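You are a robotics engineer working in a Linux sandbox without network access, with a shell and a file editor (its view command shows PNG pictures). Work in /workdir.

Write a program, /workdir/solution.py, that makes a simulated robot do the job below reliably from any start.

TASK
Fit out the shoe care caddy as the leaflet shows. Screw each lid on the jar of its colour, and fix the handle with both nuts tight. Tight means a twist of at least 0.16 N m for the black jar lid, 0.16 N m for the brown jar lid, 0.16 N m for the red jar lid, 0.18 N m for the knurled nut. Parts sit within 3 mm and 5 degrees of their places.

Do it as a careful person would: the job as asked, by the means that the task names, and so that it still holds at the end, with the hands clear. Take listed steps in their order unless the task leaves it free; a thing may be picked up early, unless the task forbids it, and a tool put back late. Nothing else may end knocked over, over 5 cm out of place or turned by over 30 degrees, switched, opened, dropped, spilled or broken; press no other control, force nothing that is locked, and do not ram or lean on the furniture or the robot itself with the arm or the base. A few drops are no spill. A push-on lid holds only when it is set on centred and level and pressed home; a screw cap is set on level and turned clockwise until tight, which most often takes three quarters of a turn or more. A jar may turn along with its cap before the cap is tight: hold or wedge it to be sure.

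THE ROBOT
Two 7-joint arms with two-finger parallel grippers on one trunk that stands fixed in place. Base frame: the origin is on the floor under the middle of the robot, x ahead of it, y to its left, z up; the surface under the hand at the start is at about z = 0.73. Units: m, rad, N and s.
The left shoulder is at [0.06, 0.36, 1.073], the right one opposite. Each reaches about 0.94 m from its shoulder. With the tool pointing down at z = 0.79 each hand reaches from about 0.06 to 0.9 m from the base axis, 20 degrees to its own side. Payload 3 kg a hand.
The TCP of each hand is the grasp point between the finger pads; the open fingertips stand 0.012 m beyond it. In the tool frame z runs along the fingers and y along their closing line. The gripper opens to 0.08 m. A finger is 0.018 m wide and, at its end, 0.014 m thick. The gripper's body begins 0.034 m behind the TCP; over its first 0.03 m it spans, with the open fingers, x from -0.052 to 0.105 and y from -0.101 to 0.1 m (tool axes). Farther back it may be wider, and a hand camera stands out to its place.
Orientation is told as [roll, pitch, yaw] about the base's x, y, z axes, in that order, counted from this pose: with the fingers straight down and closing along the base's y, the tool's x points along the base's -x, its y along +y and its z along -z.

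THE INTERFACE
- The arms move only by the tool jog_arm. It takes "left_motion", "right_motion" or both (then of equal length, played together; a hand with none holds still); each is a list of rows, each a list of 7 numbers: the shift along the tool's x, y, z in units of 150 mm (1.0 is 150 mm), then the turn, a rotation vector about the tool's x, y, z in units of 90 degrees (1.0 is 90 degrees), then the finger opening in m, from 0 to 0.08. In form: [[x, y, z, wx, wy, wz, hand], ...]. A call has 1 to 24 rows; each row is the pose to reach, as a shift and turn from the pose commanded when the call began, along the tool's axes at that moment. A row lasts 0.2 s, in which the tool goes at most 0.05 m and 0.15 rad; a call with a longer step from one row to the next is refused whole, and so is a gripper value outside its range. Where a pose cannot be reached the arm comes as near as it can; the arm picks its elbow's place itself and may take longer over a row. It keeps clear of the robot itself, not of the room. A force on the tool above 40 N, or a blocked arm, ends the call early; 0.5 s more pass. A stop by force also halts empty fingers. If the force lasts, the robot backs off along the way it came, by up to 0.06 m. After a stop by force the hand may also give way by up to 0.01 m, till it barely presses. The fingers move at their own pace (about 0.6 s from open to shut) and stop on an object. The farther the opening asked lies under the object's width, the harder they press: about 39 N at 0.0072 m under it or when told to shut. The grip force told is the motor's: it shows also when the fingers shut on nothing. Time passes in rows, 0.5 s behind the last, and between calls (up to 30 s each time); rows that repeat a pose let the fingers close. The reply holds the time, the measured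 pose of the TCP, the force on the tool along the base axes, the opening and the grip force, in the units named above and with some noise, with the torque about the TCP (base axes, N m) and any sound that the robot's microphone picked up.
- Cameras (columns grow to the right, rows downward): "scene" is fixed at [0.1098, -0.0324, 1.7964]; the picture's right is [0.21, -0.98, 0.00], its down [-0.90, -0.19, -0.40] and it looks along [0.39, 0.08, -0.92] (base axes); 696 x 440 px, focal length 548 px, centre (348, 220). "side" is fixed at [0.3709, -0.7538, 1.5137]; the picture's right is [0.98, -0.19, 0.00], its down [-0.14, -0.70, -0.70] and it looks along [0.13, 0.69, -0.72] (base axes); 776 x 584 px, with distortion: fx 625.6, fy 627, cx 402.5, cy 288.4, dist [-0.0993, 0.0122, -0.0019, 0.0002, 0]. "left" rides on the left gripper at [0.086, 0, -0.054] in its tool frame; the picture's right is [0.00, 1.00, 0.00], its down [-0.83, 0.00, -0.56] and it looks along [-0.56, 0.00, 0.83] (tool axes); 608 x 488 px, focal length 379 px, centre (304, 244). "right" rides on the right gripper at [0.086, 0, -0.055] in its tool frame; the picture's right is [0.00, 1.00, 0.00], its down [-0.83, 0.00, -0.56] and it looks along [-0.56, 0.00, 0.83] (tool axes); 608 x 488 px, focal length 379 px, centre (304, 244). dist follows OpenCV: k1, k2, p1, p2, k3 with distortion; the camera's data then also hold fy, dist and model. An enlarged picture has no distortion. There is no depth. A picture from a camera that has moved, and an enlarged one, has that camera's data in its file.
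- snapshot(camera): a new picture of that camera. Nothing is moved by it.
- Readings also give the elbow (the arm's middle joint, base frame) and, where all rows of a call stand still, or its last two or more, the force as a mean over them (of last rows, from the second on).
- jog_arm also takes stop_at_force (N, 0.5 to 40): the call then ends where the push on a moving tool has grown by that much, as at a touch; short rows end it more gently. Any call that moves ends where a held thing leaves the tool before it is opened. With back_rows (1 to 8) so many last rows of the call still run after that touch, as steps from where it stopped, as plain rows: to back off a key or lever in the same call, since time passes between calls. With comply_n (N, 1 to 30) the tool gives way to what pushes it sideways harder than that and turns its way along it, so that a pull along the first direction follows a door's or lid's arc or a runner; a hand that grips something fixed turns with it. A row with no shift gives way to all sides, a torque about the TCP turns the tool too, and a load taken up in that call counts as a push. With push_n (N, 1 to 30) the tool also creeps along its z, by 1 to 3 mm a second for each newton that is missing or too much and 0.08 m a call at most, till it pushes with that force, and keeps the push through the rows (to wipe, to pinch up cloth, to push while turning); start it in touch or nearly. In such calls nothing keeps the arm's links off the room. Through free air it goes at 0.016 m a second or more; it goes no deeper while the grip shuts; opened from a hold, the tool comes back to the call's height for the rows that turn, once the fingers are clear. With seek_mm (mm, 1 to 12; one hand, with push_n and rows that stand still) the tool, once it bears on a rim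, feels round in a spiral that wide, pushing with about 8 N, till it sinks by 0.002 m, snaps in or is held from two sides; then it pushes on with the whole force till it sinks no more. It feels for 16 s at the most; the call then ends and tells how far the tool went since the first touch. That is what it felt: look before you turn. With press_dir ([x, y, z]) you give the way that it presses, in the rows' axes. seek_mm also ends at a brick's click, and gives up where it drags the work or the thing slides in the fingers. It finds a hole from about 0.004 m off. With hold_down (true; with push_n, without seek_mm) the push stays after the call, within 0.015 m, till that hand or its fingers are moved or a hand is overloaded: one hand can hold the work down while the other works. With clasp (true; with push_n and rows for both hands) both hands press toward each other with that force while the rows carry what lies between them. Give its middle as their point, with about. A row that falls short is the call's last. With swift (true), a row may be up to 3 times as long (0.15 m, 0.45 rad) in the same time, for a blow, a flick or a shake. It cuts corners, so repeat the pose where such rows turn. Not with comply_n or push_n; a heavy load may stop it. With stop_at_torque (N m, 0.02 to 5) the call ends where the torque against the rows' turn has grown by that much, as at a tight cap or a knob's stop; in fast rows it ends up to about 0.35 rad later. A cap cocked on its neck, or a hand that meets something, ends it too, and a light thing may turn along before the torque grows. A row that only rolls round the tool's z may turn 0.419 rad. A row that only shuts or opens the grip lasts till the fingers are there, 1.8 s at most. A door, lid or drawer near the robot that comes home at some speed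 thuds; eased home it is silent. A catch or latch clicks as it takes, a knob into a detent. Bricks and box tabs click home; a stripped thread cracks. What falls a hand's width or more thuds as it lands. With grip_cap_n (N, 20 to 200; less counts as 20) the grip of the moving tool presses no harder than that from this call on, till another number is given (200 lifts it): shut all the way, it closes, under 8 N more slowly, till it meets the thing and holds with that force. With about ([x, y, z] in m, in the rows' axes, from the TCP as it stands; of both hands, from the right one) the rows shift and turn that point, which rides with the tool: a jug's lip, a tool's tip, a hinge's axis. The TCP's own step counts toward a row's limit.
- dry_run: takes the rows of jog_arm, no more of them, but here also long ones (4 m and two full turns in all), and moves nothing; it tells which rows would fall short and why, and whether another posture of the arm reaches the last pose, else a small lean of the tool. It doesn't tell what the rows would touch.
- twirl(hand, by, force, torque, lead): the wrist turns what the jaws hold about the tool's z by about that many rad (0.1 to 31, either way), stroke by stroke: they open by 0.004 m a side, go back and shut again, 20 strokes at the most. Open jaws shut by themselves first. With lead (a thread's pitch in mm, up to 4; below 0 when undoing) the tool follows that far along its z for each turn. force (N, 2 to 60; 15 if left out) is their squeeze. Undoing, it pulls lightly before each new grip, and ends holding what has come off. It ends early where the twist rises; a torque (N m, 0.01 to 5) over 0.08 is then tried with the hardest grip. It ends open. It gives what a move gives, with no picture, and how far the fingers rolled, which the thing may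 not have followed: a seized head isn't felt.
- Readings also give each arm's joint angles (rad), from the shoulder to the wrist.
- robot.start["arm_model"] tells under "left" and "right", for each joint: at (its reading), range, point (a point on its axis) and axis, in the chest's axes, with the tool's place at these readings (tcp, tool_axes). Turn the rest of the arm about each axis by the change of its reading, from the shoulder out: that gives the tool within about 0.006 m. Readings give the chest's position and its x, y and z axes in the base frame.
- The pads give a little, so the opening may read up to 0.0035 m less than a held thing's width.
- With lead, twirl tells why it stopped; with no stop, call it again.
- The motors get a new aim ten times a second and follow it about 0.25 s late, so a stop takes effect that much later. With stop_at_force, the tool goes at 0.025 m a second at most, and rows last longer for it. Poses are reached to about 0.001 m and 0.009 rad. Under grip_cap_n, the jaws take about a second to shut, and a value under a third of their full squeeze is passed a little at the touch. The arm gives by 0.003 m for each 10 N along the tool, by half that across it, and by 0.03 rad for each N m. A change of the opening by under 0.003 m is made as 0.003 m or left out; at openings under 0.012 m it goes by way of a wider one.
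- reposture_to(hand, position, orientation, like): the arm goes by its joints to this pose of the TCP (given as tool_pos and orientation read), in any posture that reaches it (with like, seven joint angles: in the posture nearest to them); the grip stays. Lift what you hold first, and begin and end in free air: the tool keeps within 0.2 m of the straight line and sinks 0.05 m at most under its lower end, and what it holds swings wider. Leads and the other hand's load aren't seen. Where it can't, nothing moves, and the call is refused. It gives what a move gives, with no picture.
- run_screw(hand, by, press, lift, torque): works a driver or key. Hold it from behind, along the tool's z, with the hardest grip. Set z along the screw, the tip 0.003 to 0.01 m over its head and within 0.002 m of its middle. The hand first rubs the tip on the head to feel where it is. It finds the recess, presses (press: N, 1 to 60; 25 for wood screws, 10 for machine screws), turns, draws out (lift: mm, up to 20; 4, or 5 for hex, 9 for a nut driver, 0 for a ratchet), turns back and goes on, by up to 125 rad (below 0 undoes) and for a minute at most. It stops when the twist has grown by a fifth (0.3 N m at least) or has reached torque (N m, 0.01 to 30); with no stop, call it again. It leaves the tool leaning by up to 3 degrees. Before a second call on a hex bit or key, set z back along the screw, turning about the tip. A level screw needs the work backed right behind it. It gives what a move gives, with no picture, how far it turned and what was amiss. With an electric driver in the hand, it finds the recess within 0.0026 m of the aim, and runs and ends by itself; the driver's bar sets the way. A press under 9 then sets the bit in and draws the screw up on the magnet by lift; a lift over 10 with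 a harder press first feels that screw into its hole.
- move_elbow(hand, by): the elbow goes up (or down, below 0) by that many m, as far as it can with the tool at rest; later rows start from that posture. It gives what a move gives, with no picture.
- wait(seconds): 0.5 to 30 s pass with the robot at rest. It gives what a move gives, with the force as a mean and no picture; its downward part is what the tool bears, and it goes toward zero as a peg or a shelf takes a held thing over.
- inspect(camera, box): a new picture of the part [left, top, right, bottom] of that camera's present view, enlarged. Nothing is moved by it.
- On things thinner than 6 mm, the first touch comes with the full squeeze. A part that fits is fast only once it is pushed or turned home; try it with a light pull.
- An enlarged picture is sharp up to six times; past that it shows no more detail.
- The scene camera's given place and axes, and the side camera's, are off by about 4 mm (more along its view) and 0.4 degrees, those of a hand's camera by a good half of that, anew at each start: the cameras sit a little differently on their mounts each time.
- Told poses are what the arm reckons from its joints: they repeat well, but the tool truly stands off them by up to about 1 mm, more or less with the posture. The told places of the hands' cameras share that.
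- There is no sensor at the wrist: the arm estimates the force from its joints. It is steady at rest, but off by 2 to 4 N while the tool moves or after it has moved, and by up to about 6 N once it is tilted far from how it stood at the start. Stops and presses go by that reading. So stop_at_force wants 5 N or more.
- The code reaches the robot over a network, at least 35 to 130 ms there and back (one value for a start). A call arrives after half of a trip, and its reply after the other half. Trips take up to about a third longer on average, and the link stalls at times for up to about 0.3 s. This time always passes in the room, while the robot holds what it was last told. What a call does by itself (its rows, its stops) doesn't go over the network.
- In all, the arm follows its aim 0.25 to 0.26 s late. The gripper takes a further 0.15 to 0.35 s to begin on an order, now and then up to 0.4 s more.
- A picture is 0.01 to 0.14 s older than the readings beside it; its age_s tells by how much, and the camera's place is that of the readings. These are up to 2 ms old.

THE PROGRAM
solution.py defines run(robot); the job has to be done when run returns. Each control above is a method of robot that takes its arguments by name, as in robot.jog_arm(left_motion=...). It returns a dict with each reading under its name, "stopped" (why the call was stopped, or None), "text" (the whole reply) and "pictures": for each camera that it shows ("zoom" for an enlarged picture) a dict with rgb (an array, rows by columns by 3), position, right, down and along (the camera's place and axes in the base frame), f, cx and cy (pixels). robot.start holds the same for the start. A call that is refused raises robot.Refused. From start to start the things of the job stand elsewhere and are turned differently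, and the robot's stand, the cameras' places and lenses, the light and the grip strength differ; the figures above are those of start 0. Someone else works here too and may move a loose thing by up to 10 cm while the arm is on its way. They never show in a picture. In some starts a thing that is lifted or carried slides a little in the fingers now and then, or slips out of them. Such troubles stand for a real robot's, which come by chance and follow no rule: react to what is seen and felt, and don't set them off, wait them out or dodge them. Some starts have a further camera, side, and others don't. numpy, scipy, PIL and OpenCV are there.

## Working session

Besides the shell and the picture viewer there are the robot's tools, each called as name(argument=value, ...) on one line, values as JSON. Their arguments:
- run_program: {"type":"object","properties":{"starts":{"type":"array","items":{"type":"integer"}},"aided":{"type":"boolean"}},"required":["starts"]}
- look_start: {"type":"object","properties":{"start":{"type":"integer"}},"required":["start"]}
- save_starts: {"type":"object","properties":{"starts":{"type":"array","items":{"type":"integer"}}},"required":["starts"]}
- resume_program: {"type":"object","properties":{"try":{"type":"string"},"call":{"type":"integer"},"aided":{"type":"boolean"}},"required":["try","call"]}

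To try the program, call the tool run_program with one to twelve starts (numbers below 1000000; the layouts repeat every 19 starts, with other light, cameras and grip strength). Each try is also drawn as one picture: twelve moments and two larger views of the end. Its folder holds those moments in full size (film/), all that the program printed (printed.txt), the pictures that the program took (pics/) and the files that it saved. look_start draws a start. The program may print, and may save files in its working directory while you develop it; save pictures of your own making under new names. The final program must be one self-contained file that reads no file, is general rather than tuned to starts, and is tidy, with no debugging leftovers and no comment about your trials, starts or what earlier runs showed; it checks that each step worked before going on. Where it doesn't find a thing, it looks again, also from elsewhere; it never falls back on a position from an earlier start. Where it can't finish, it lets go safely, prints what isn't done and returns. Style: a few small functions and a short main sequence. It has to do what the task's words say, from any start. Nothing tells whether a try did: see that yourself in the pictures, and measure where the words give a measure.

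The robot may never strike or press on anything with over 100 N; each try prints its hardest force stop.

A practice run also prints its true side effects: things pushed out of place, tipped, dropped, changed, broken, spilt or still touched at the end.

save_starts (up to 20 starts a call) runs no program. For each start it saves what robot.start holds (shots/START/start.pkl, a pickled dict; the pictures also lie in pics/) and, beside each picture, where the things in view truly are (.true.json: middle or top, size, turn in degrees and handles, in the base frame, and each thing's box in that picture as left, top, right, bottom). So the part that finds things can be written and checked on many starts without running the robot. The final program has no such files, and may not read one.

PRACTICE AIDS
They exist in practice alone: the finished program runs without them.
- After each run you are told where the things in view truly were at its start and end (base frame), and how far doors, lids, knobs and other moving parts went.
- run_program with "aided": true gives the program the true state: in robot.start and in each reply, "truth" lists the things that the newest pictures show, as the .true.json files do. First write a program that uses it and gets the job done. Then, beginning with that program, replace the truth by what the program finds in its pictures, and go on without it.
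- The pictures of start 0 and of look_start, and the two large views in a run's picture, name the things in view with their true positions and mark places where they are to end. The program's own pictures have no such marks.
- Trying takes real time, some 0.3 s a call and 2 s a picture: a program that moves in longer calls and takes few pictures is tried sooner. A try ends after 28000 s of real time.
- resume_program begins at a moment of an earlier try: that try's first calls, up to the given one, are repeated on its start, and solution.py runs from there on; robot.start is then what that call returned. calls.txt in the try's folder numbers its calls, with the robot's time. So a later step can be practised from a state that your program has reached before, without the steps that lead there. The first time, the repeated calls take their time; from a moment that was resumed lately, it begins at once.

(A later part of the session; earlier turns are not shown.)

```bash
cd /workdir; awk 'NR>=300' runs/048_start150/calls.txt | awk '{printf "%s:%s:%s ", $1,$2,$4} END{print ""}' | fold -w 220; ls runs/048_start150/pics | grep png | tr '\n' ' '; ls dev; nproc
```

```text
300:524.8:reposture_to 301:525.8:jog_arm 302:526.0:snapshot 303:528.7:reposture_to 304:529.7:jog_arm 305:529.8:snapshot 306:532.0:reposture_to 307:533.0:jog_arm 308:533.1:snapshot 309:563.2:jog_arm 310:565.9:reposture_to
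 311:567.0:jog_arm 312:569.7:reposture_to 313:570.7:jog_arm 314:570.8:snapshot 315:573.4:reposture_to 316:574.4:jog_arm 317:574.5:snapshot 318:576.8:reposture_to 319:577.8:jog_arm 320:577.9:snapshot 321:580.7:reposture_t
o 322:581.7:jog_arm 323:581.8:snapshot 324:584.0:reposture_to 325:585.0:jog_arm 326:585.1:snapshot 327:621.4:reposture_to 328:622.4:jog_arm 329:622.5:snapshot 330:625.2:reposture_to 331:626.2:jog_arm 332:626.3:snapshot 3
33:628.2:reposture_to 334:629.2:jog_arm 335:629.3:snapshot 336:631.9:reposture_to 337:632.9:jog_arm 338:633.0:snapshot 339:635.2:reposture_to 340:636.2:jog_arm 341:636.3:snapshot 342:661.5:jog_arm 343:664.7:reposture_to 
344:665.7:jog_arm 345:670.2:reposture_to 346:671.2:jog_arm 347:671.3:snapshot 348:674.1:reposture_to 349:675.1:jog_arm 350:675.2:snapshot 351:677.5:reposture_to 352:678.5:jog_arm 353:678.6:snapshot 354:681.4:reposture_to
 355:682.4:jog_arm 356:682.5:snapshot 357:684.8:reposture_to 358:685.9:jog_arm 359:686.0:snapshot 360:716.8:jog_arm 361:719.8:reposture_to 362:720.8:jog_arm 363:723.9:reposture_to 364:725.0:jog_arm 365:725.0:snapshot 366
:727.7:reposture_to 367:728.7:jog_arm 368:728.8:snapshot 369:730.7:reposture_to 370:731.7:jog_arm 371:731.8:snapshot 372:734.4:reposture_to 373:735.4:jog_arm 374:735.5:snapshot 375:737.8:reposture_to 376:738.8:jog_arm 37
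7:738.9:snapshot 378:751.8:jog_arm 379:755.0:reposture_to 380:756.0:jog_arm 381:759.9:reposture_to 382:760.9:jog_arm 383:761.0:snapshot 384:763.6:reposture_to 385:764.6:jog_arm 386:764.7:snapshot 387:767.0:reposture_to 3
88:768.0:jog_arm 389:768.1:snapshot 390:770.9:reposture_to 391:771.9:jog_arm 392:772.0:snapshot 393:774.2:reposture_to 394:775.2:jog_arm 395:775.3:snapshot 396:797.4:jog_arm 397:800.2:reposture_to 398:801.2:jog_arm 399:8
03.8:reposture_to 400:804.8:jog_arm 401:804.9:snapshot 402:807.4:reposture_to 403:808.4:jog_arm 404:808.5:snapshot 405:810.3:reposture_to 406:811.3:jog_arm 407:811.4:snapshot 408:814.1:reposture_to 409:815.1:jog_arm 410:
815.2:snapshot 411:817.5:reposture_to 412:818.5:jog_arm 413:818.6:snapshot 414:849.4:jog_arm 415:853.4:reposture_to 416:854.4:jog_arm 417:858.8:reposture_to 418:859.8:jog_arm 419:859.9:snapshot 420:862.5:reposture_to 421
:863.5:jog_arm 422:863.5:snapshot 423:865.5:reposture_to 424:866.5:jog_arm 425:866.6:snapshot 426:869.3:reposture_to 427:870.3:jog_arm 428:870.4:snapshot 429:872.7:reposture_to 430:873.7:jog_arm 431:873.9:snapshot 432:90
3.2:jog_arm 433:906.4:reposture_to 434:907.4:jog_arm 435:910.5:reposture_to 436:911.5:jog_arm 437:911.6:snapshot 438:914.3:reposture_to 439:915.3:jog_arm 440:915.4:snapshot 441:917.3:reposture_to 442:918.3:jog_arm 443:91
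8.4:snapshot 444:921.0:reposture_to 445:922.0:jog_arm 446:922.1:snapshot 447:924.3:reposture_to 448:925.4:jog_arm 449:925.5:snapshot 450:939.1:jog_arm 451:942.3:reposture_to 452:943.3:jog_arm 453:947.1:reposture_to 454:9
48.1:jog_arm 455:948.2:snapshot 456:950.7:reposture_to 457:951.7:jog_arm 458:951.8:snapshot 459:953.5:reposture_to 460:954.5:jog_arm 461:954.6:snapshot 462:957.3:reposture_to 463:958.3:jog_arm 464:958.4:snapshot 465:960.
7:reposture_to 466:961.7:jog_arm 467:961.8:snapshot 468:993.2:jog_arm 469:994.6:jog_arm 470:995.4:jog_arm 471:998.3:reposture_to 472:999.3:jog_arm 473:1002.4:reposture_to 474:1003.4:jog_arm 475:1003.5:snapshot 476:1006.2
:reposture_to 477:1007.2:jog_arm 478:1007.3:snapshot 479:1009.2:reposture_to 480:1010.2:jog_arm 481:1010.3:snapshot 482:1012.9:reposture_to 483:1013.9:jog_arm 484:1014.0:snapshot 485:1016.3:reposture_to 486:1017.3:jog_ar
m 487:1017.4:snapshot 488:1030.6:jog_arm 489:1036.0:reposture_to 490:1037.0:jog_arm 491:1037.1:snapshot 492:1039.4:reposture_to 493:1040.4:jog_arm 494:1040.5:snapshot 495:1042.8:reposture_to 496:1043.8:jog_arm 497:1043.9
:snapshot 498:1046.4:reposture_to 499:1047.6:jog_arm 500:1047.7:snapshot 501:1050.0:reposture_to 502:1051.0:jog_arm 503:1051.1:snapshot 504:1056.2:reposture_to 505:1057.2:jog_arm 506:1057.3:snapshot 507:1060.0:reposture_
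to 508:1061.0:jog_arm 509:1061.1:snapshot 510:1062.6:reposture_to 511:1063.7:jog_arm 512:1063.8:snapshot 513:1066.5:reposture_to 514:1067.7:jog_arm 515:1067.8:snapshot 516:1070.0:reposture_to 517:1071.0:jog_arm 518:1071.
1:snapshot 519:1101.9:jog_arm 520:1105.8:reposture_to 521:1106.8:jog_arm 522:1107.6:jog_arm 523:1111.9:reposture_to 524:1112.9:jog_arm 525:1113.0:snapshot 526:1115.7:reposture_to 527:1116.7:jog_arm 528:1116.8:snapshot 52
9:1119.8:reposture_to 530:1120.8:jog_arm 531:1120.9:snapshot 532:1123.5:reposture_to 533:1124.5:jog_arm 534:1124.6:snapshot 535:1126.9:reposture_to 536:1127.9:jog_arm 537:1128.0:snapshot 538:1133.1:reposture_to 539:1134.
2:jog_arm 540:1134.3:snapshot 541:1136.9:reposture_to 542:1137.9:jog_arm 543:1138.0:snapshot 544:1139.5:reposture_to 545:1140.5:jog_arm 546:1140.8:snapshot 547:1143.5:reposture_to 548:1144.5:jog_arm 549:1144.6:snapshot 5
50:1147.0:reposture_to 551:1148.0:jog_arm 552:1148.1:snapshot 553:1179.0:jog_arm 554:1181.8:reposture_to 555:1182.8:jog_arm 556:1185.5:reposture_to 557:1186.5:jog_arm 558:1186.7:snapshot 559:1189.3:reposture_to 560:1190.
3:jog_arm 561:1190.4:snapshot 562:1192.7:reposture_to 563:1193.7:jog_arm 564:1193.8:snapshot 565:1196.6:reposture_to 566:1197.6:jog_arm 567:1197.7:snapshot 568:1199.9:reposture_to 569:1200.9:jog_arm 570:1201.0:snapshot 5
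71:1232.2:reposture_to 572:1233.2:jog_arm 573:1233.3:snapshot 574:1236.0:reposture_to 575:1237.0:jog_arm 576:1237.1:snapshot 577:1239.0:reposture_to 578:1240.0:jog_arm 579:1240.1:snapshot 580:1242.6:reposture_to 581:1243
.6:jog_arm 582:1243.8:snapshot 583:1246.0:reposture_to 584:1247.0:jog_arm 585:1247.2:snapshot 586:1271.0:jog_arm 587:1274.2:reposture_to 588:1275.2:jog_arm 589:1279.7:reposture_to 590:1280.7:jog_arm 591:1280.8:snapshot 5
92:1283.6:reposture_to 593:1284.6:jog_arm 594:1284.7:snapshot 595:1287.0:reposture_to 596:1288.0:jog_arm 597:1288.1:snapshot 598:1290.8:reposture_to 599:1291.8:jog_arm 600:1292.0:snapshot 601:1294.3:reposture_to 602:1295
.3:jog_arm 603:1295.4:snapshot 604:1320.2:reposture_to 605:1321.2:jog_arm 606:1321.3:snapshot 607:1324.0:reposture_to 608:1325.0:jog_arm 609:1325.1:snapshot 610:1327.3:reposture_to 611:1328.3:jog_arm 612:1328.5:snapshot 
613:1331.2:reposture_to 614:1332.2:jog_arm 615:1332.3:snapshot 616:1334.5:reposture_to 617:1335.5:jog_arm 618:1335.6:snapshot 619:1355.9:jog_arm 620:1358.7:reposture_to 621:1359.7:jog_arm 622:1362.3:reposture_to 623:1363
.3:jog_arm 624:1363.4:snapshot 625:1365.9:reposture_to 626:1367.0:jog_arm 627:1367.1:snapshot 628:1368.8:reposture_to 629:1369.8:jog_arm 630:1369.9:snapshot 631:1372.5:reposture_to 632:1373.5:jog_arm 633:1373.7:snapshot 
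634:1375.9:reposture_to 635:1376.9:jog_arm 636:1377.0:snapshot 637:1404.8:jog_arm 638:1408.7:reposture_to 639:1409.7:jog_arm 640:1414.0:reposture_to 641:1415.0:jog_arm 642:1415.1:snapshot 643:1417.8:reposture_to 644:1418
.8:jog_arm 645:1418.9:snapshot 646:1420.9:reposture_to 647:1421.9:jog_arm 648:1422.0:snapshot 649:1424.7:reposture_to 650:1425.7:jog_arm 651:1425.8:snapshot 652:1428.1:reposture_to 653:1429.2:jog_arm 654:1429.2:snapshot 
655:1461.2:reposture_to 656:1462.2:jog_arm 657:1462.3:snapshot 658:1464.8:reposture_to 659:1465.8:jog_arm 660:1465.9:snapshot 661:1467.7:reposture_to 662:1468.7:jog_arm 663:1468.8:snapshot 664:1471.4:reposture_to 665:147
2.4:jog_arm 666:1472.5:snapshot 667:1474.8:reposture_to 668:1475.8:jog_arm 669:1475.9:snapshot 670:1498.9:jog_arm 671:1500.3:jog_arm 672:1501.1:jog_arm 673:1504.0:reposture_to 674:1505.0:jog_arm 
000_left.png 000_right.png 000_scene.png 000_side.png 008_right.png 012_right.png 015_right.png 019_right.png 022_right.png 026_right.png 030_right.png 033_right.png 037_right.png 040_right.png 044_right.png 051_left.png 055_left.png 058_left.png 062_left.png 065_left.png 069_left.png 072_left.png 076_left.png 079_left.png 083_left.png 092_right.png 094_right.png 098_right.png 102_right.png 104_right.png 113_right.png 115_right.png 120_right.png 122_right.png 125_right.png 129_right.png 131_right.png 140_right.png 142_right.png 147_right.png 149_right.png 152_right.png 156_right.png 158_right.png 167_right.png 169_right.png 173_right.png 175_right.png 179_right.png 182_right.png 184_right.png 193_right.png 195_right.png 203_left.png 205_left.png 209_left.png 219_left.png 222_left.png 225_left.png 228_left.png 232_left.png 237_left.png 239_left.png 242_left.png 247_left.png 249_left.png 253_left.png 255_left.png 264_left.png 267_left.png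 270_left.png 273_left.png 276_left.png 281_left.png 284_left.png 287_left.png 290_left.png 293_left.png 297_left.png 300_left.png 303_left.png 306_left.png 309_left.png 317_right.png 320_right.png 323_right.png 326_right.png 330_right.png 333_right.png 336_right.png 339_right.png 342_right.png 345_right.png 352_left.png 355_left.png 358_left.png 361_left.png 364_left.png 368_left.png 371_left.png 374_left.png 377_left.png 380_left.png 387_right.png 390_right.png 393_right.png 396_right.png 399_right.png 406_left.png 409_left.png 412_left.png 415_left.png 418_left.png 425_right.png 428_right.png 431_right.png 434_right.png 437_right.png 444_left.png 447_left.png 450_left.png 453_left.png 456_left.png 463_right.png 466_right.png 469_right.png 472_right.png 475_right.png 482_left.png 485_left.png 488_left.png 491_left.png 494_left.png 500_right.png 504_right.png 507_right.png 510_right.png 513_right.png 522_left.png 525_left.png 528_left.png 531_left.png 534_left.png 538_left.png 541_left.png 544_left.png 547_left.png 550_left.png 554_left.png 557_left.png 560_left.png 563_left.png 566_left.png 574_right.png 577_right.png 580_right.png 583_right.png 586_right.png 589_right.png 592_right.png 595_right.png 598_right.png 601_right.png 608_left.png 611_left.png 614_left.png 617_left.png 620_left.png 623_left.png 626_left.png 629_left.png 633_left.png 636_left.png 642_right.png 645_right.png 648_right.png 651_right.png 654_right.png 658_right.png 661_right.png 664_right.png 667_right.png 670_right.png 676_left.png 679_left.png 682_left.png 685_left.png 688_left.png 695_right.png 698_right.png 701_right.png 704_right.png 707_right.png 710_right.png 713_right.png 716_right.png 719_right.png 722_right.png ba.py
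ba_caddy.py
ba_caddy2.py
ba_caddy3.py
board.py
cache_0.pkl
cache_1.pkl
cache_10.pkl
cache_11.pkl
cache_13.pkl
cache_14.pkl
cache_15.pkl
cache_16.pkl
cache_17.pkl
cache_2.pkl
cache_3.pkl
cache_4.pkl
cache_5.pkl
cache_6.pkl
cache_7.pkl
cache_8.pkl
cache_9.pkl
dims.py
dims2.py
dims3.py
dims4.py
dims5.py
dims6.py
drop.txt
e_cal.pkl
e_right0.npy
ed.py
fing.py
geo.py
grid.py
lab.py
lg.sh
lib0.py
ln.sh
lsq.py
mk.sh
mkstate.py
mount.py
mount2.py
new_find.py
pf.py
pics.py
s138.py
s138b.py
sheet.py
slides.py
spread.py
t1.py
t_arch.py
t_b128.py
t_b128b.py
t_b128c.py
t_b128d.py
t_b128e.py
t_bcol.py
t_c137.py
t_caddy.py
t_cal.py
t_case.py
t_close.py
t_col.py
t_crown.py
t_fall.py
t_find.py
t_find2.py
t_find3.py
t_find4.py
t_held.py
t_held2.py
t_held3.py
t_held4.py
t_held5.py
t_ik.py
t_iou.py
t_n122.py
t_n134.py
t_n134b.py
t_nut.py
t_nut2.py
t_nuts.py
t_plan.py
t_reg.py
t_room.py
t_route.py
t_show.py
t_spot.py
t_surv.py
tail_cal.py
tail_data.py
tail_drop.py
tail_log.py
tail_skip.py
tail_stop.py
tail_survey.py
tail_sv2.py
tail_tight.py
tail_x0.py
tail_x1.py
tail_x2.py
tail_x3.py
2
```

```bash
cd /workdir; cat src/d_vision.py src/e_hand.py; cat src/c_parts.py
```

```text
# ---------------------------------------------------------------- seeing

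MOUNT = pose([0.086, 0, -0.0547], Rotation.from_matrix([[0, -0.8266, -0.5628], [1, 0, 0], [0, -0.5628, 0.8266]]).as_matrix())


class View:
    """A picture with the pose of its camera; `screens` are shapes with poses that may hide things in it.

    `former` is an earlier view from the same pose, if there is one."""

    def __init__(self, picture, correction=np.eye(4), screens=(), wood=(0, 0)):
        axes = Rotation.from_matrix(np.c_[picture["right"], picture["down"], picture["along"]]).as_matrix()
        self.told = pose(picture["position"], axes)
        self.T = self.told @ correction
        self.f, self.centre = picture["f"], np.array([picture["cx"], picture["cy"]]) - 0.5
        self.size = np.array(picture["rgb"].shape[1::-1])
        self.levels = [cv2.GaussianBlur(picture["rgb"].astype(np.float32), (0, 0), 0.7)]
        self.screens, self.wood, self.former = list(screens), wood, None

    def on_tool(self, screens):
        """The same view, with further screens, in the frame of the hand that carries the camera."""
        view, back = copy.copy(self), MOUNT @ inv(self.told)
        view.T, view.screens = back @ self.T, [(shape, back @ T) for shape, T in self.screens + screens]
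        return view

    def pixels(self, points):
        local = place(inv(self.T), points)
        return self.centre + self.f * local[..., :2] / np.maximum(local[..., 2:], 1e-4)

    def sample(self, pixels, level=0):
        while len(self.levels) <= level:
            self.levels.append(cv2.pyrDown(self.levels[-1]))
        grid = np.clip(pixels / 2 ** level, -9, 9999).reshape(len(pixels), -1, 2).astype(np.float32)
        values = cv2.remap(self.levels[level], grid, None, cv2.INTER_CUBIC, borderMode=cv2.BORDER_REPLICATE)
        return values.reshape(*pixels.shape[:-1], 3)

    def tints(self, points):
        """Log ratios of red and of blue to green, less those of the wooden board."""
        logs = np.log(np.maximum(self.sample(self.pixels(points)), 0) + 4)
        return logs[..., ::2] - logs[..., 1:2] - np.float32(self.wood)

    def darkness(self, points):
        """How dark the picture is at these points, from 0 to 1."""
        return np.exp(-(self.sample(self.pixels(points)).mean(-1) / (0.4 * self.levels[0][::8, ::8].mean())) ** 2)

    def shows(self, points, others=()):
        pixels = self.pixels(points)
        seen = np.all((pixels > 4) & (pixels < self.size - 5), 1)
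        for shape, T in [*self.screens, *others]:
            seen[seen] = ~shape.hides(place(inv(T), points[seen]), place(inv(T), self.T[:3, 3]))
        return seen

    def edges(self, points, tangents, reach):
        """Look across predicted edges, about `reach` metres far, for the picture's own.

        Gives for each the plane through the camera and the edge found (its normal in the camera's axes)
        and how plain that edge is (0 to 1)."""
        pixels = self.pixels(points)
        along = unit(self.pixels(points + 1e-4 * tangents) - pixels)
        across = along[:, ::-1] * [-1, 1]
        span = max(reach * self.f / np.median(place(inv(self.T), points)[:, 2]), 1.2)
        level = int(np.clip(np.log2(span / 3), 0, 4))
        step = 2 ** level * (0.5 if span < 4 else 1)
        offsets = np.arange(-np.ceil(1.6 * span / step) - 2, np.ceil(1.6 * span / step) + 3) * step
        beside = np.array([-2, -1, 0, 1, 2]) * 2 ** level * 1.2
        values = self.sample(pixels[:, None, None] + offsets[:, None, None] * across[:, None, None]
                             + beside[:, None] * along[:, None, None], level)
        profile = values.mean(2)
        slope = np.linalg.norm(profile[:, 2:] - profile[:, :-2], axis=2) * 2 ** level / (2 * step)
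        askew = np.linalg.norm(values[:, 2:-2, 3:].mean(2) - values[:, 2:-2, :2].mean(2), axis=2) / 3.6
        before, peak, after, offsets = slope[:, :-2], slope[:, 1:-1], slope[:, 2:], offsets[2:-2]
        plain = peak ** 2 / (peak ** 2 + 4 * askew ** 2 + 3.0 ** 2) * (peak >= before) * (peak >= after)
        plain *= np.sqrt(peak / (peak.max(1, keepdims=True) + 1e-6))
        pick = np.arange(len(points)), np.argmax(plain * np.exp(-0.5 * (offsets / span) ** 2), 1)
        bend = np.minimum(before[pick] - 2 * peak[pick] + after[pick], -1e-6)
        away = offsets[pick[1]] + step * np.clip(0.5 * (before[pick] - after[pick]) / bend, -1, 1)
        found = (pixels + away[:, None] * across - self.centre) / self.f
        return np.c_[across, -np.sum(across * found, 1)], plain[pick]


def observe(shape, T, view, reach, others=()):
    """Edge points of a shape (in its own frame) and what the view shows for them; None if hardly any is in view."""
    index = shape.contour(place(inv(T), view.T[:3, 3]))
    index = index[view.shows(place(T, shape.points[index]), others)]
    if len(index) < 6:
        return None
    return shape.points[index], *view.edges(place(T, shape.points[index]), shape.tangents[index] @ T[:3, :3].T, reach)


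def fit(shape, guess, views, reach, spread, others=(), mount=None, hinge=None):
    """The pose near `guess` at which the shape's edges lie on those in the views, and the share of them that do.

    `spread` tells how far off the guess may be in place and in turn about the shape's point `hinge` (two numbers, or six).
    With `mount`, the like for the camera on its hand, the views are corrected as well."""
    T, share, slip, hinge = guess, 0.0, np.zeros(6), shape.middle if hinge is None else hinge
    stiffness = 1 / np.r_[np.repeat(spread, 6 // len(spread)), np.repeat(mount or (1e-9, 1e-9), 3)] ** 2
    for reach in np.geomspace(reach, 0.0004, 3 + int(1.5 * np.log2(reach / 0.0004))):
        seen = [(view, *found) for view in views for found in [observe(shape, T, view, reach, others)] if found]
        if not seen:
            return T, 0.0
        points, lines, plain = (np.concatenate([found[column] for found in seen]) for column in (1, 2, 3))
        for _ in range(4):
            local = np.vstack([place(inv(view.T) @ T, spots) for view, spots, *_ in seen])
            planes = np.vstack([normals @ view.T[:3, :3].T for view, _, normals, _ in seen])
            noise = np.hypot(0.5 * local[:, 2] / np.hstack([np.full(len(spots), view.f) for view, spots, *_ in seen]), 0.00012)
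            miss = np.sum(lines * local, 1)
            slopes = np.c_[planes, np.cross((points - hinge) @ T[:3, :3].T, planes), -lines, np.cross(lines, local)]
            weight = plain / (1 + (miss / np.maximum(0.6 * reach, 1.5 * noise)) ** 2) ** 2 / np.maximum(noise, reach / 2) ** 2 / 4
            gone = np.r_[place(T, hinge) - place(guess, hinge), turn_of(T[:3, :3] @ guess[:3, :3].T), slip]
            step = -np.linalg.solve(slopes.T @ (slopes * weight[:, None]) + np.diag(stiffness), slopes.T @ (weight * miss) + stiffness * gone)
            T, slip = moved(about(place(T, hinge), step[3:6]) @ T, step[:3]), slip + step[6:]
            for view in views if mount else ():
                view.T = view.T @ pose(step[6:9], turn(step[9:]))
        share = np.mean(np.minimum(1.5 * plain, 1) * np.exp(-0.5 * (miss / (2 * noise)) ** 2))
    return T, share


def refit(shape, guess, views, firm, free, others=(), hinge=None, motions=(np.eye(4),)):
    """Fit with the `firm` spread, unless the `free` one, after one of the motions, makes the edges agree plainly better."""
    near, *far = (fit(shape, start, views, min(2 * spread[0], 0.006), spread, others, hinge=hinge)
                  for start, spread in [(guess, firm)] + [(motion @ guess, free) for motion in motions])
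    far = max(far, key=lambda found: found[1])
    return far if far[1] > near[1] + (0.16 if shape in (DAUBER, SQUEEZED) else 0.07) else near


# ---------------------------------------------------------------- hands

ALOFT = 0.97
GIVE = 0.00033  # how far the arm yields along the tool, in m per N
PARKED = {"left": pose([0.42, 0.34, 1.25], DOWN), "right": pose([0.33, -0.66, 1.12], DOWN)}


def body(T, opening):
    """A hand as an obstacle."""
    return [(fingers(round(opening * 1000)), T), (PALM, T)]


def clearance(T, opening, obstacles, limit=0.012):
    """How near the hand at this pose comes to the obstacles (shapes with poses)."""
    least = limit
    for mine, _ in body(T, opening):
        for shape, S in obstacles:
            M = inv(T) @ S
            if np.linalg.norm(place(M, shape.middle) - mine.middle) < shape.radius + mine.radius + limit:
                least = shape.gap(place(inv(M), mine.cloud), mine.gap(place(M, shape.cloud), least))
    return least


def vantage(target, distance, yaw, pitch):
    """The tool pose at which the target shows in the picture, clear of the fingers."""
    R = downward(yaw, pitch)
    return pose(target - R @ place(MOUNT, distance * unit(np.array([0, -0.12, 1]))), R)


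def back(T, distance):
    return T @ pose([0, 0, -distance])


def at_least(T, height):
    return moved(T, UP * max(height - T[2, 3], 0))


class Hand(Arm):
    """An arm whose tool pose is kept in step with that of its camera; `held` is the pose of its load in the tool frame."""

    def __init__(self, robot, side):
        super().__init__(robot, side)
        self.correction, self.wood, self.surveyed, self.shunned = np.eye(4), (0, 0), [], []
        self.held, self.width = None, 0.0

    def travel(self, goal, jaws=None):
        """Take the empty hand up, across and down to a pose."""
        if self.T[2, 3] < ALOFT - 0.03 or jaws is not None:
            self.jog(at_least(self.T, ALOFT), jaws)
        try:
            self.swing(at_least(goal, ALOFT))
        except self.robot.Refused:
            self.swing(pose([0.52, self.points[0, 1] / 3, 1.05], DOWN))
            self.swing(at_least(goal, ALOFT))
        if self.reply["stopped"] or self.jog(goal, rest=1):
            raise Trouble(f"the {self.side} arm was stopped on its way: {self.reply['stopped']}")

    def look(self):
        view = View(self.robot.snapshot(camera=self.side)["pictures"][self.side], self.correction, wood=self.wood)
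        self.T = view.told @ inv(MOUNT)
        self.offset = inv(self.told) @ self.T
        view.screens = body(self.T, self.opening)[:1]
        return view

    def outlooks(self, target, distance, board):
        """Tool poses that show a place from several sides; where the arm cannot get to one, it leans more or stays farther off."""
        way = 1 if self.side == "right" else -1
        for yaw, pitch in ((-1.1, 0), (0, 0.5), (0, 0), (1.2, 0), (2.4, 0.1)):
            changes = itertools.product((1, 1.25), (pitch, 0.25, 0.7 - pitch / 5), (0, -0.3, 0.3))
            options = (at_least(vantage(target, far * distance, way * yaw + extra, lean), ALOFT - 0.02) for far, lean, extra in changes)
            yield from itertools.islice((T for T in options if clearance(T, 0.08, [(ROOM, board)]) > 0
                                         and self.posture(at_least(T, ALOFT))[1] < 2.5), 1)

    def look_round(self, target, distance, board):
        views = []
        for goal in self.outlooks(target, distance, board):
            with contextlib.suppress(Trouble, self.robot.Refused):
                self.travel(goal)
                views.append(self.look())
                views[-1].screens.append((RACKS, board))
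        if not views:
            raise Trouble(f"the {self.side} hand cannot get a view of {target.round(2)}")
        return views

    def look_again(self):
        """The survey's views, taken anew."""
        views = []
        for former in self.surveyed:
            self.travel(former.told @ inv(MOUNT), None if views else 0.08)
            views.append(self.look())
            views[-1].former, views[-1].screens[1:] = former, former.screens[1:]
        return views

    def release(self, opening):
        """Open the fingers; first only just, so that what they held cannot spring aside."""
        ajar = self.opening + 0.002
        self.jog([self.T] * 3, [ajar, ajar, min(max(opening, ajar + 0.003), 0.08)], rest=1)

    def bearing(self, tare, push):
        """The pose to tell the hand so that it presses straight down with this force; `tare` is its reading in free air."""
        return moved(self.aim, GIVE * (self.force - tare - UP * push))

    def settle(self, goal, within=0.0002):
        """Creep up to a pose till the readings agree with it."""
        for _ in range(3):
            self.jog(goal, rest=1)
            if np.linalg.norm(goal[:3, 3] - self.T[:3, 3]) < within and np.linalg.norm(turn_of(goal[:3, :3] @ self.T[:3, :3].T)) < 10 * within:
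                break


def caddy_shape():
    """Origin under its middle, x to the back, y to the left."""
    solids, plain = [box(7.3, 62.6, 30.5, 35.5, 8, 39.5)], [box(-71.2, 71.2, -151.2, 151.2, 0, 8)]
    for side in (-1, 1):
        end = (0, side * 143.4)
        solids += [box(side * 62.6, side * 71.2, -135.6, 135.6, 0, 40), prism(outline(142.4, 15.6), 0, 40, end),
                   prism(outline(67.2, 15.6), 40, 75.2, end, outline(37.4, 15.6)),
                   prism(outline(37.4, 15.6), 75.2, 118.2, end, outline(30, 15.6)), prism(disc(5.6), 118.2, 142.2, end)]
        solids += [box(x - 1.5, x + 1.5, side * 131.6, side * 135.6, 8, 38) for x in (-0.4, 8.4)]
    solids += [box(-62.6, -58.6, y + rib - 1.5, y + rib + 1.5, 8, 38) for y in (-69, 0, 69) for rib in (-4.4, 4.4)]
    return Shape(solids, plain=plain, spacing=0.004)


@functools.cache
def fingers(opening):
    """Both fingers in the tool frame; the opening in whole mm."""
    solids = []
    for side in (-1, 1):
        slabs = [at_height(outline(width, thick), z, (0, side * (opening + thick) / 2))
                 for z, width, thick in ((-34, 21, 26), (-9, 18, 17), (TIP * 1000, 18, 14))]
        solids += [Solid(*slabs[:2]), Solid(*slabs[1:])]
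    return Shape(solids)


TIP = 0.012
PALM = Shape([Solid(*(at_height(outline(*size), z) for z, size in ((-105, (64, 204, 20)), (-64, (48, 206, 20)), (-34, (38, 204, 18))))),
              box(-52, -25, -20, 20, -85, -47), box(74, 110, -13, 13, -85, -47), box(25, 80, -6, 6, -95, -68),
              prism(disc(100), -310, -105)], spacing=0.005)
CADDY = caddy_shape()
LONG = Shape([prism(outline(5, 269.5), 0, 44)]
             + [box(-6.4, -2.5, y + rib - 1.4, y + rib + 1.4, 0, 30) for y in (-69, 0, 69) for rib in (-4.4, 4.4)])
SHORT = Shape([prism(outline(62.6, 5), 0, 44)], spacing=0.002)
JAR = Shape([turned((51, 0), (54.7, 2.2), (54.7, 35.7)), prism(disc(49), 35.7, 50)],
            [ring(disc(43.6), 50), ring(disc(54.8), 6, facing=0), ring(disc(54.8), 32, facing=0)])
LID = Shape([turned((56.3, 0), (54, 13.9))], [ring(disc(51.5), 0, facing=-1)])
SPONGE = Shape([prism(outline(56, 56, 8.5), 0, 48)], [ring(outline(56, 56, 8.5), 22.5, facing=0)])
SQUEEZED = Shape([prism(outline(56, 36.5, 8.5), 0, 48)], [ring(outline(56, 36.5, 8.5), 22.5, facing=0)])
BLUE = np.array([turn(UP * k * np.pi / 2) @ point for k in range(4) for point in ((8, 0, 48), (28, -9, 36), (28, 9, 36))]) / 1000
BRUSH = Shape([Solid(*(at_height(outline(48 - cut, 156 - cut, 18 - cut / 2), z) for z, cut in ((24, 0), (41, 0), (45, 8))))],
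              plain=[prism(outline(40, 144, 14), 0, 24)])
BRISTLES = np.mgrid[-10:11:20, -60:61:10, 8:9].reshape(3, -1).T / 1000
BLOCK = Shape([prism(outline(48.2, 94), 0, 44)], [ring(disc(12.8), 44, (0, y)) for y in (-33, 0, 33)])
DAUBER = Shape([turned((8.6, 0), (11.6, 2), (11.6, 72)), turned((6, 66.2), (22.7, 74.5), (22.7, 81))], plain=[prism(disc(21), 81, 96)],
               spacing=0.002, crown=(8, 6))
TIPPED = Shape(DAUBER.solids[:2], 4 * [ring(disc(11.6), 2, facing=0)], DAUBER.solids[2:], spacing=0.002)  # its tip counts more
HANDLE = Shape([prism(outline(25.8, 310.6), 0, 14)], [ring(disc(7.6), 7 + 7 * up, (0, y), up) for y in (-143.4, 143.4) for up in (-1, 1)])
NUT = Shape([turned((25.2, 5.7), (25.2, 14.4), (22, 16)), prism(disc(14.6), 0, 5.7)], [ring(disc(6.2), 16), ring(disc(6.2), 0, facing=-1)],
            spacing=0.002, crown=(18, 5))
BOARD = Shape([box(-214, 106, -390, 390, -11, 0)], spacing=0.004)
RACKS = Shape([box(-194, -166, -355, -205, 0, 25), box(-112, -78, -302, -192, 0, 13), box(-138, -112, -110, -88, 0, 13), box(-138, -112, 88, 110, 0, 13)])
WALLS = [box(170, 600, -900, 900, 530, 900), box(-600, 600, 580, 900, -11, 900)]
ROOM = Shape([prism(outline(240, 540), -11, 260, (280, 215), outline(90, 540) + [75, 0]), *WALLS], spacing=0.1)
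TABLE = Shape([box(-260, 600, -900, 640, -60, -11), *WALLS], spacing=0.1)
TINTS = {"black": (-0.15, 0.28), "brown": (0.25, -0.02), "red": (0.85, 0.35), "sponge": (-0.7, 0.87), "nut": (0.08, -0.8)}
Hold = collections.namedtuple("Hold", "cost T width gape")


def from_above(height, width, yaws=(0,), leans=(0,), shifts=((0, 0),)):
    """Holds with the fingertips reaching down to this height on a part."""
    return [Hold(2 * abs(lean) + np.hypot(x, y) / 50, pose([x / 1000, y / 1000, height / 1000 + TIP * np.cos(lean) + 0.009 * abs(np.sin(lean))],
                                                           downward(yaw, lean)), width / 1000, (width + 14) / 1000)
            for yaw in yaws for lean in leans for x, y in shifts]


def all_round(axis, width, *centres):
    """Holds from every side that close along the part's x, y or z axis (0, 1, 2) on one of these points.

    The fingertips reach well past the point, just past it, or with a corner only."""
    frames = [turn(np.cross([0, 1, 0], np.eye(3)[axis]) * np.pi / 2) @ downward(yaw, lean)
              for yaw in (0, np.pi) for lean in np.arange(24) * np.pi / 12]
    return [Hold(1 + 0.004 * np.hypot(*centre[:2]) + 0.05 * (10 - bite + abs(side)),
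                 pose(np.array(centre) / 1000, R) @ pose([side / 1000, 0, bite / 1000 - TIP]), width / 1000, (width + 8) / 1000)
            for centre in centres for R in frames for side, bite in ((0, 10), (0, 5), (0, 1.5), (8, 1), (-8, 1))]


class Part:
    """A thing to be fitted. It looks the same after a turn by 1 / `sides`, and belongs at `spot` in the caddy's frame.

    One of its `holds` takes it to `drop` mm over that spot, or till it touches; the `spare` ones serve when it lies badly.
    It counts as in place within `slack` mm, and as seen where more than the share `proof` of its edges show."""

    def __init__(self, name, shape, sides, spot, drop, slack, holds, spare, on=None):
        self.name, self.shape, self.sides, self.holds, self.spare, self.on = name, shape, sides, holds, spare, on
        self.tint = TINTS.get(name.split()[0])
        self.turns = [pose([0, 0, 0], turn(UP * 2 * np.pi * k / sides)) for k in range(sides)]
        if shape in (SHORT, HANDLE):
            self.turns += [about(shape.middle, [np.pi, 0, 0]) @ S for S in self.turns]
        self.spot, self.drop, self.slack = pose(np.array(spot) / 1000), drop / 1000, slack / 1000
        self.T, self.origin, self.sure, self.inside = None, None, False, False
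        self.proof = 0.5 if shape is DAUBER else 0.62


def kit():
    """The parts in the order of the leaflet."""
    across, leans, along = (np.pi / 2,), (0, -0.2, 0.2, -0.4, 0.4), [(0, 0), (0, -12), (0, 12)]

    def bar(width, height, z, *ys):
        return all_round(0, width, *((0, y, z) for y in ys)) + all_round(2, height, *((0, y, height / 2) for y in ys))

    jars = [Part(f"{colour} jar", JAR, 24, (-30.5, y, 8), 4, 5, from_above(41, 49, leans=leans),
                 all_round(1, 55, (0, 0, 12), (0, 0, 27)) + all_round(2, 50, (22, 0, 25)))
            for colour, y in (("black", 103.5), ("brown", 34.5), ("red", -34.5))]
    block = Part("dauber block", BLOCK, 2, (34.5, 85.5, 8), 9, 1.5, from_above(36, 48, across, leans, along), bar(48, 44, 22, 0, 25))
    return [Part("long divider", LONG, 1, (4, 0, 8), -1.5, 2.5, from_above(32, 5, (np.pi / 2, -np.pi / 2)),
                 bar(5, 44, 8, -100, -35, 35, 100) + bar(5, 44, 38, 0) + all_round(0, 5, *((0, y, 36) for y in (-100, -35, 35, 100)))),
            *(Part("short divider", SHORT, 2, (-30.5, y, 8), -1.5, 2.5,
                   from_above(30, 5, (0,), (0, -0.15, 0.15), [(x, 0) for x in (0, -8, -14, 8, 14)]),
                   all_round(0, 63, (0, 0, 10), (0, 0, 22)) + all_round(2, 44, (0, 0, 22), (20, 0, 22))
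                   + all_round(1, 5, (0, 0, 8), (22, 0, 8), (22, 0, 22))) for y in (69, 0, -69)),
            *jars,
            *(Part(jar.name.replace("jar", "lid"), LID, 36, 1000 * jar.spot[:3, 3] + 38.7 * UP, 3.5, 1.8, from_above(7.5, 55),
                   all_round(1, 55, (0, 0, 7)) + all_round(2, 14, (22, 0, 7)), jar) for jar in jars),
            Part("sponge", SPONGE, 4, (-30.5, -103.5, 8), 7, 1.8, from_above(38, 56, leans=leans), all_round(1, 56, (0, 0, 16), (0, 0, 32))),
            Part("brush", BRUSH, 2, (34.5, -52.5, 8), 11, 1.8, from_above(34, 48, across, leans, along), bar(48, 45, 33, 0, 40)),
            block,
            *(Part(f"{colour} dauber", DAUBER, 24, (34.5, y, 20), -1.5, 2.2, from_above(72, 22, leans=leans),
                   all_round(1, 22, (0, 0, 78)) + all_round(1, 12, (0, 0, 25), (0, 0, 55)), block)
              for colour, y in (("black", 118.5), ("brown", 85.5), ("red", 52.5))),
            Part("handle", HANDLE, 2, (0, 0, 118.2), -1.5, 3, from_above(2, 26, across, leans), bar(26, 14, 7, 0, 60)),
            *(Part("nut", NUT, 24, (0, y, 132.2), 5, 3, from_above(5, 25), all_round(1, 25, (0, 0, 10), (0, 0, 13.5)) + all_round(2, 16, (0, 0, 8)))
              for y in (143.4, -143.4))]
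```

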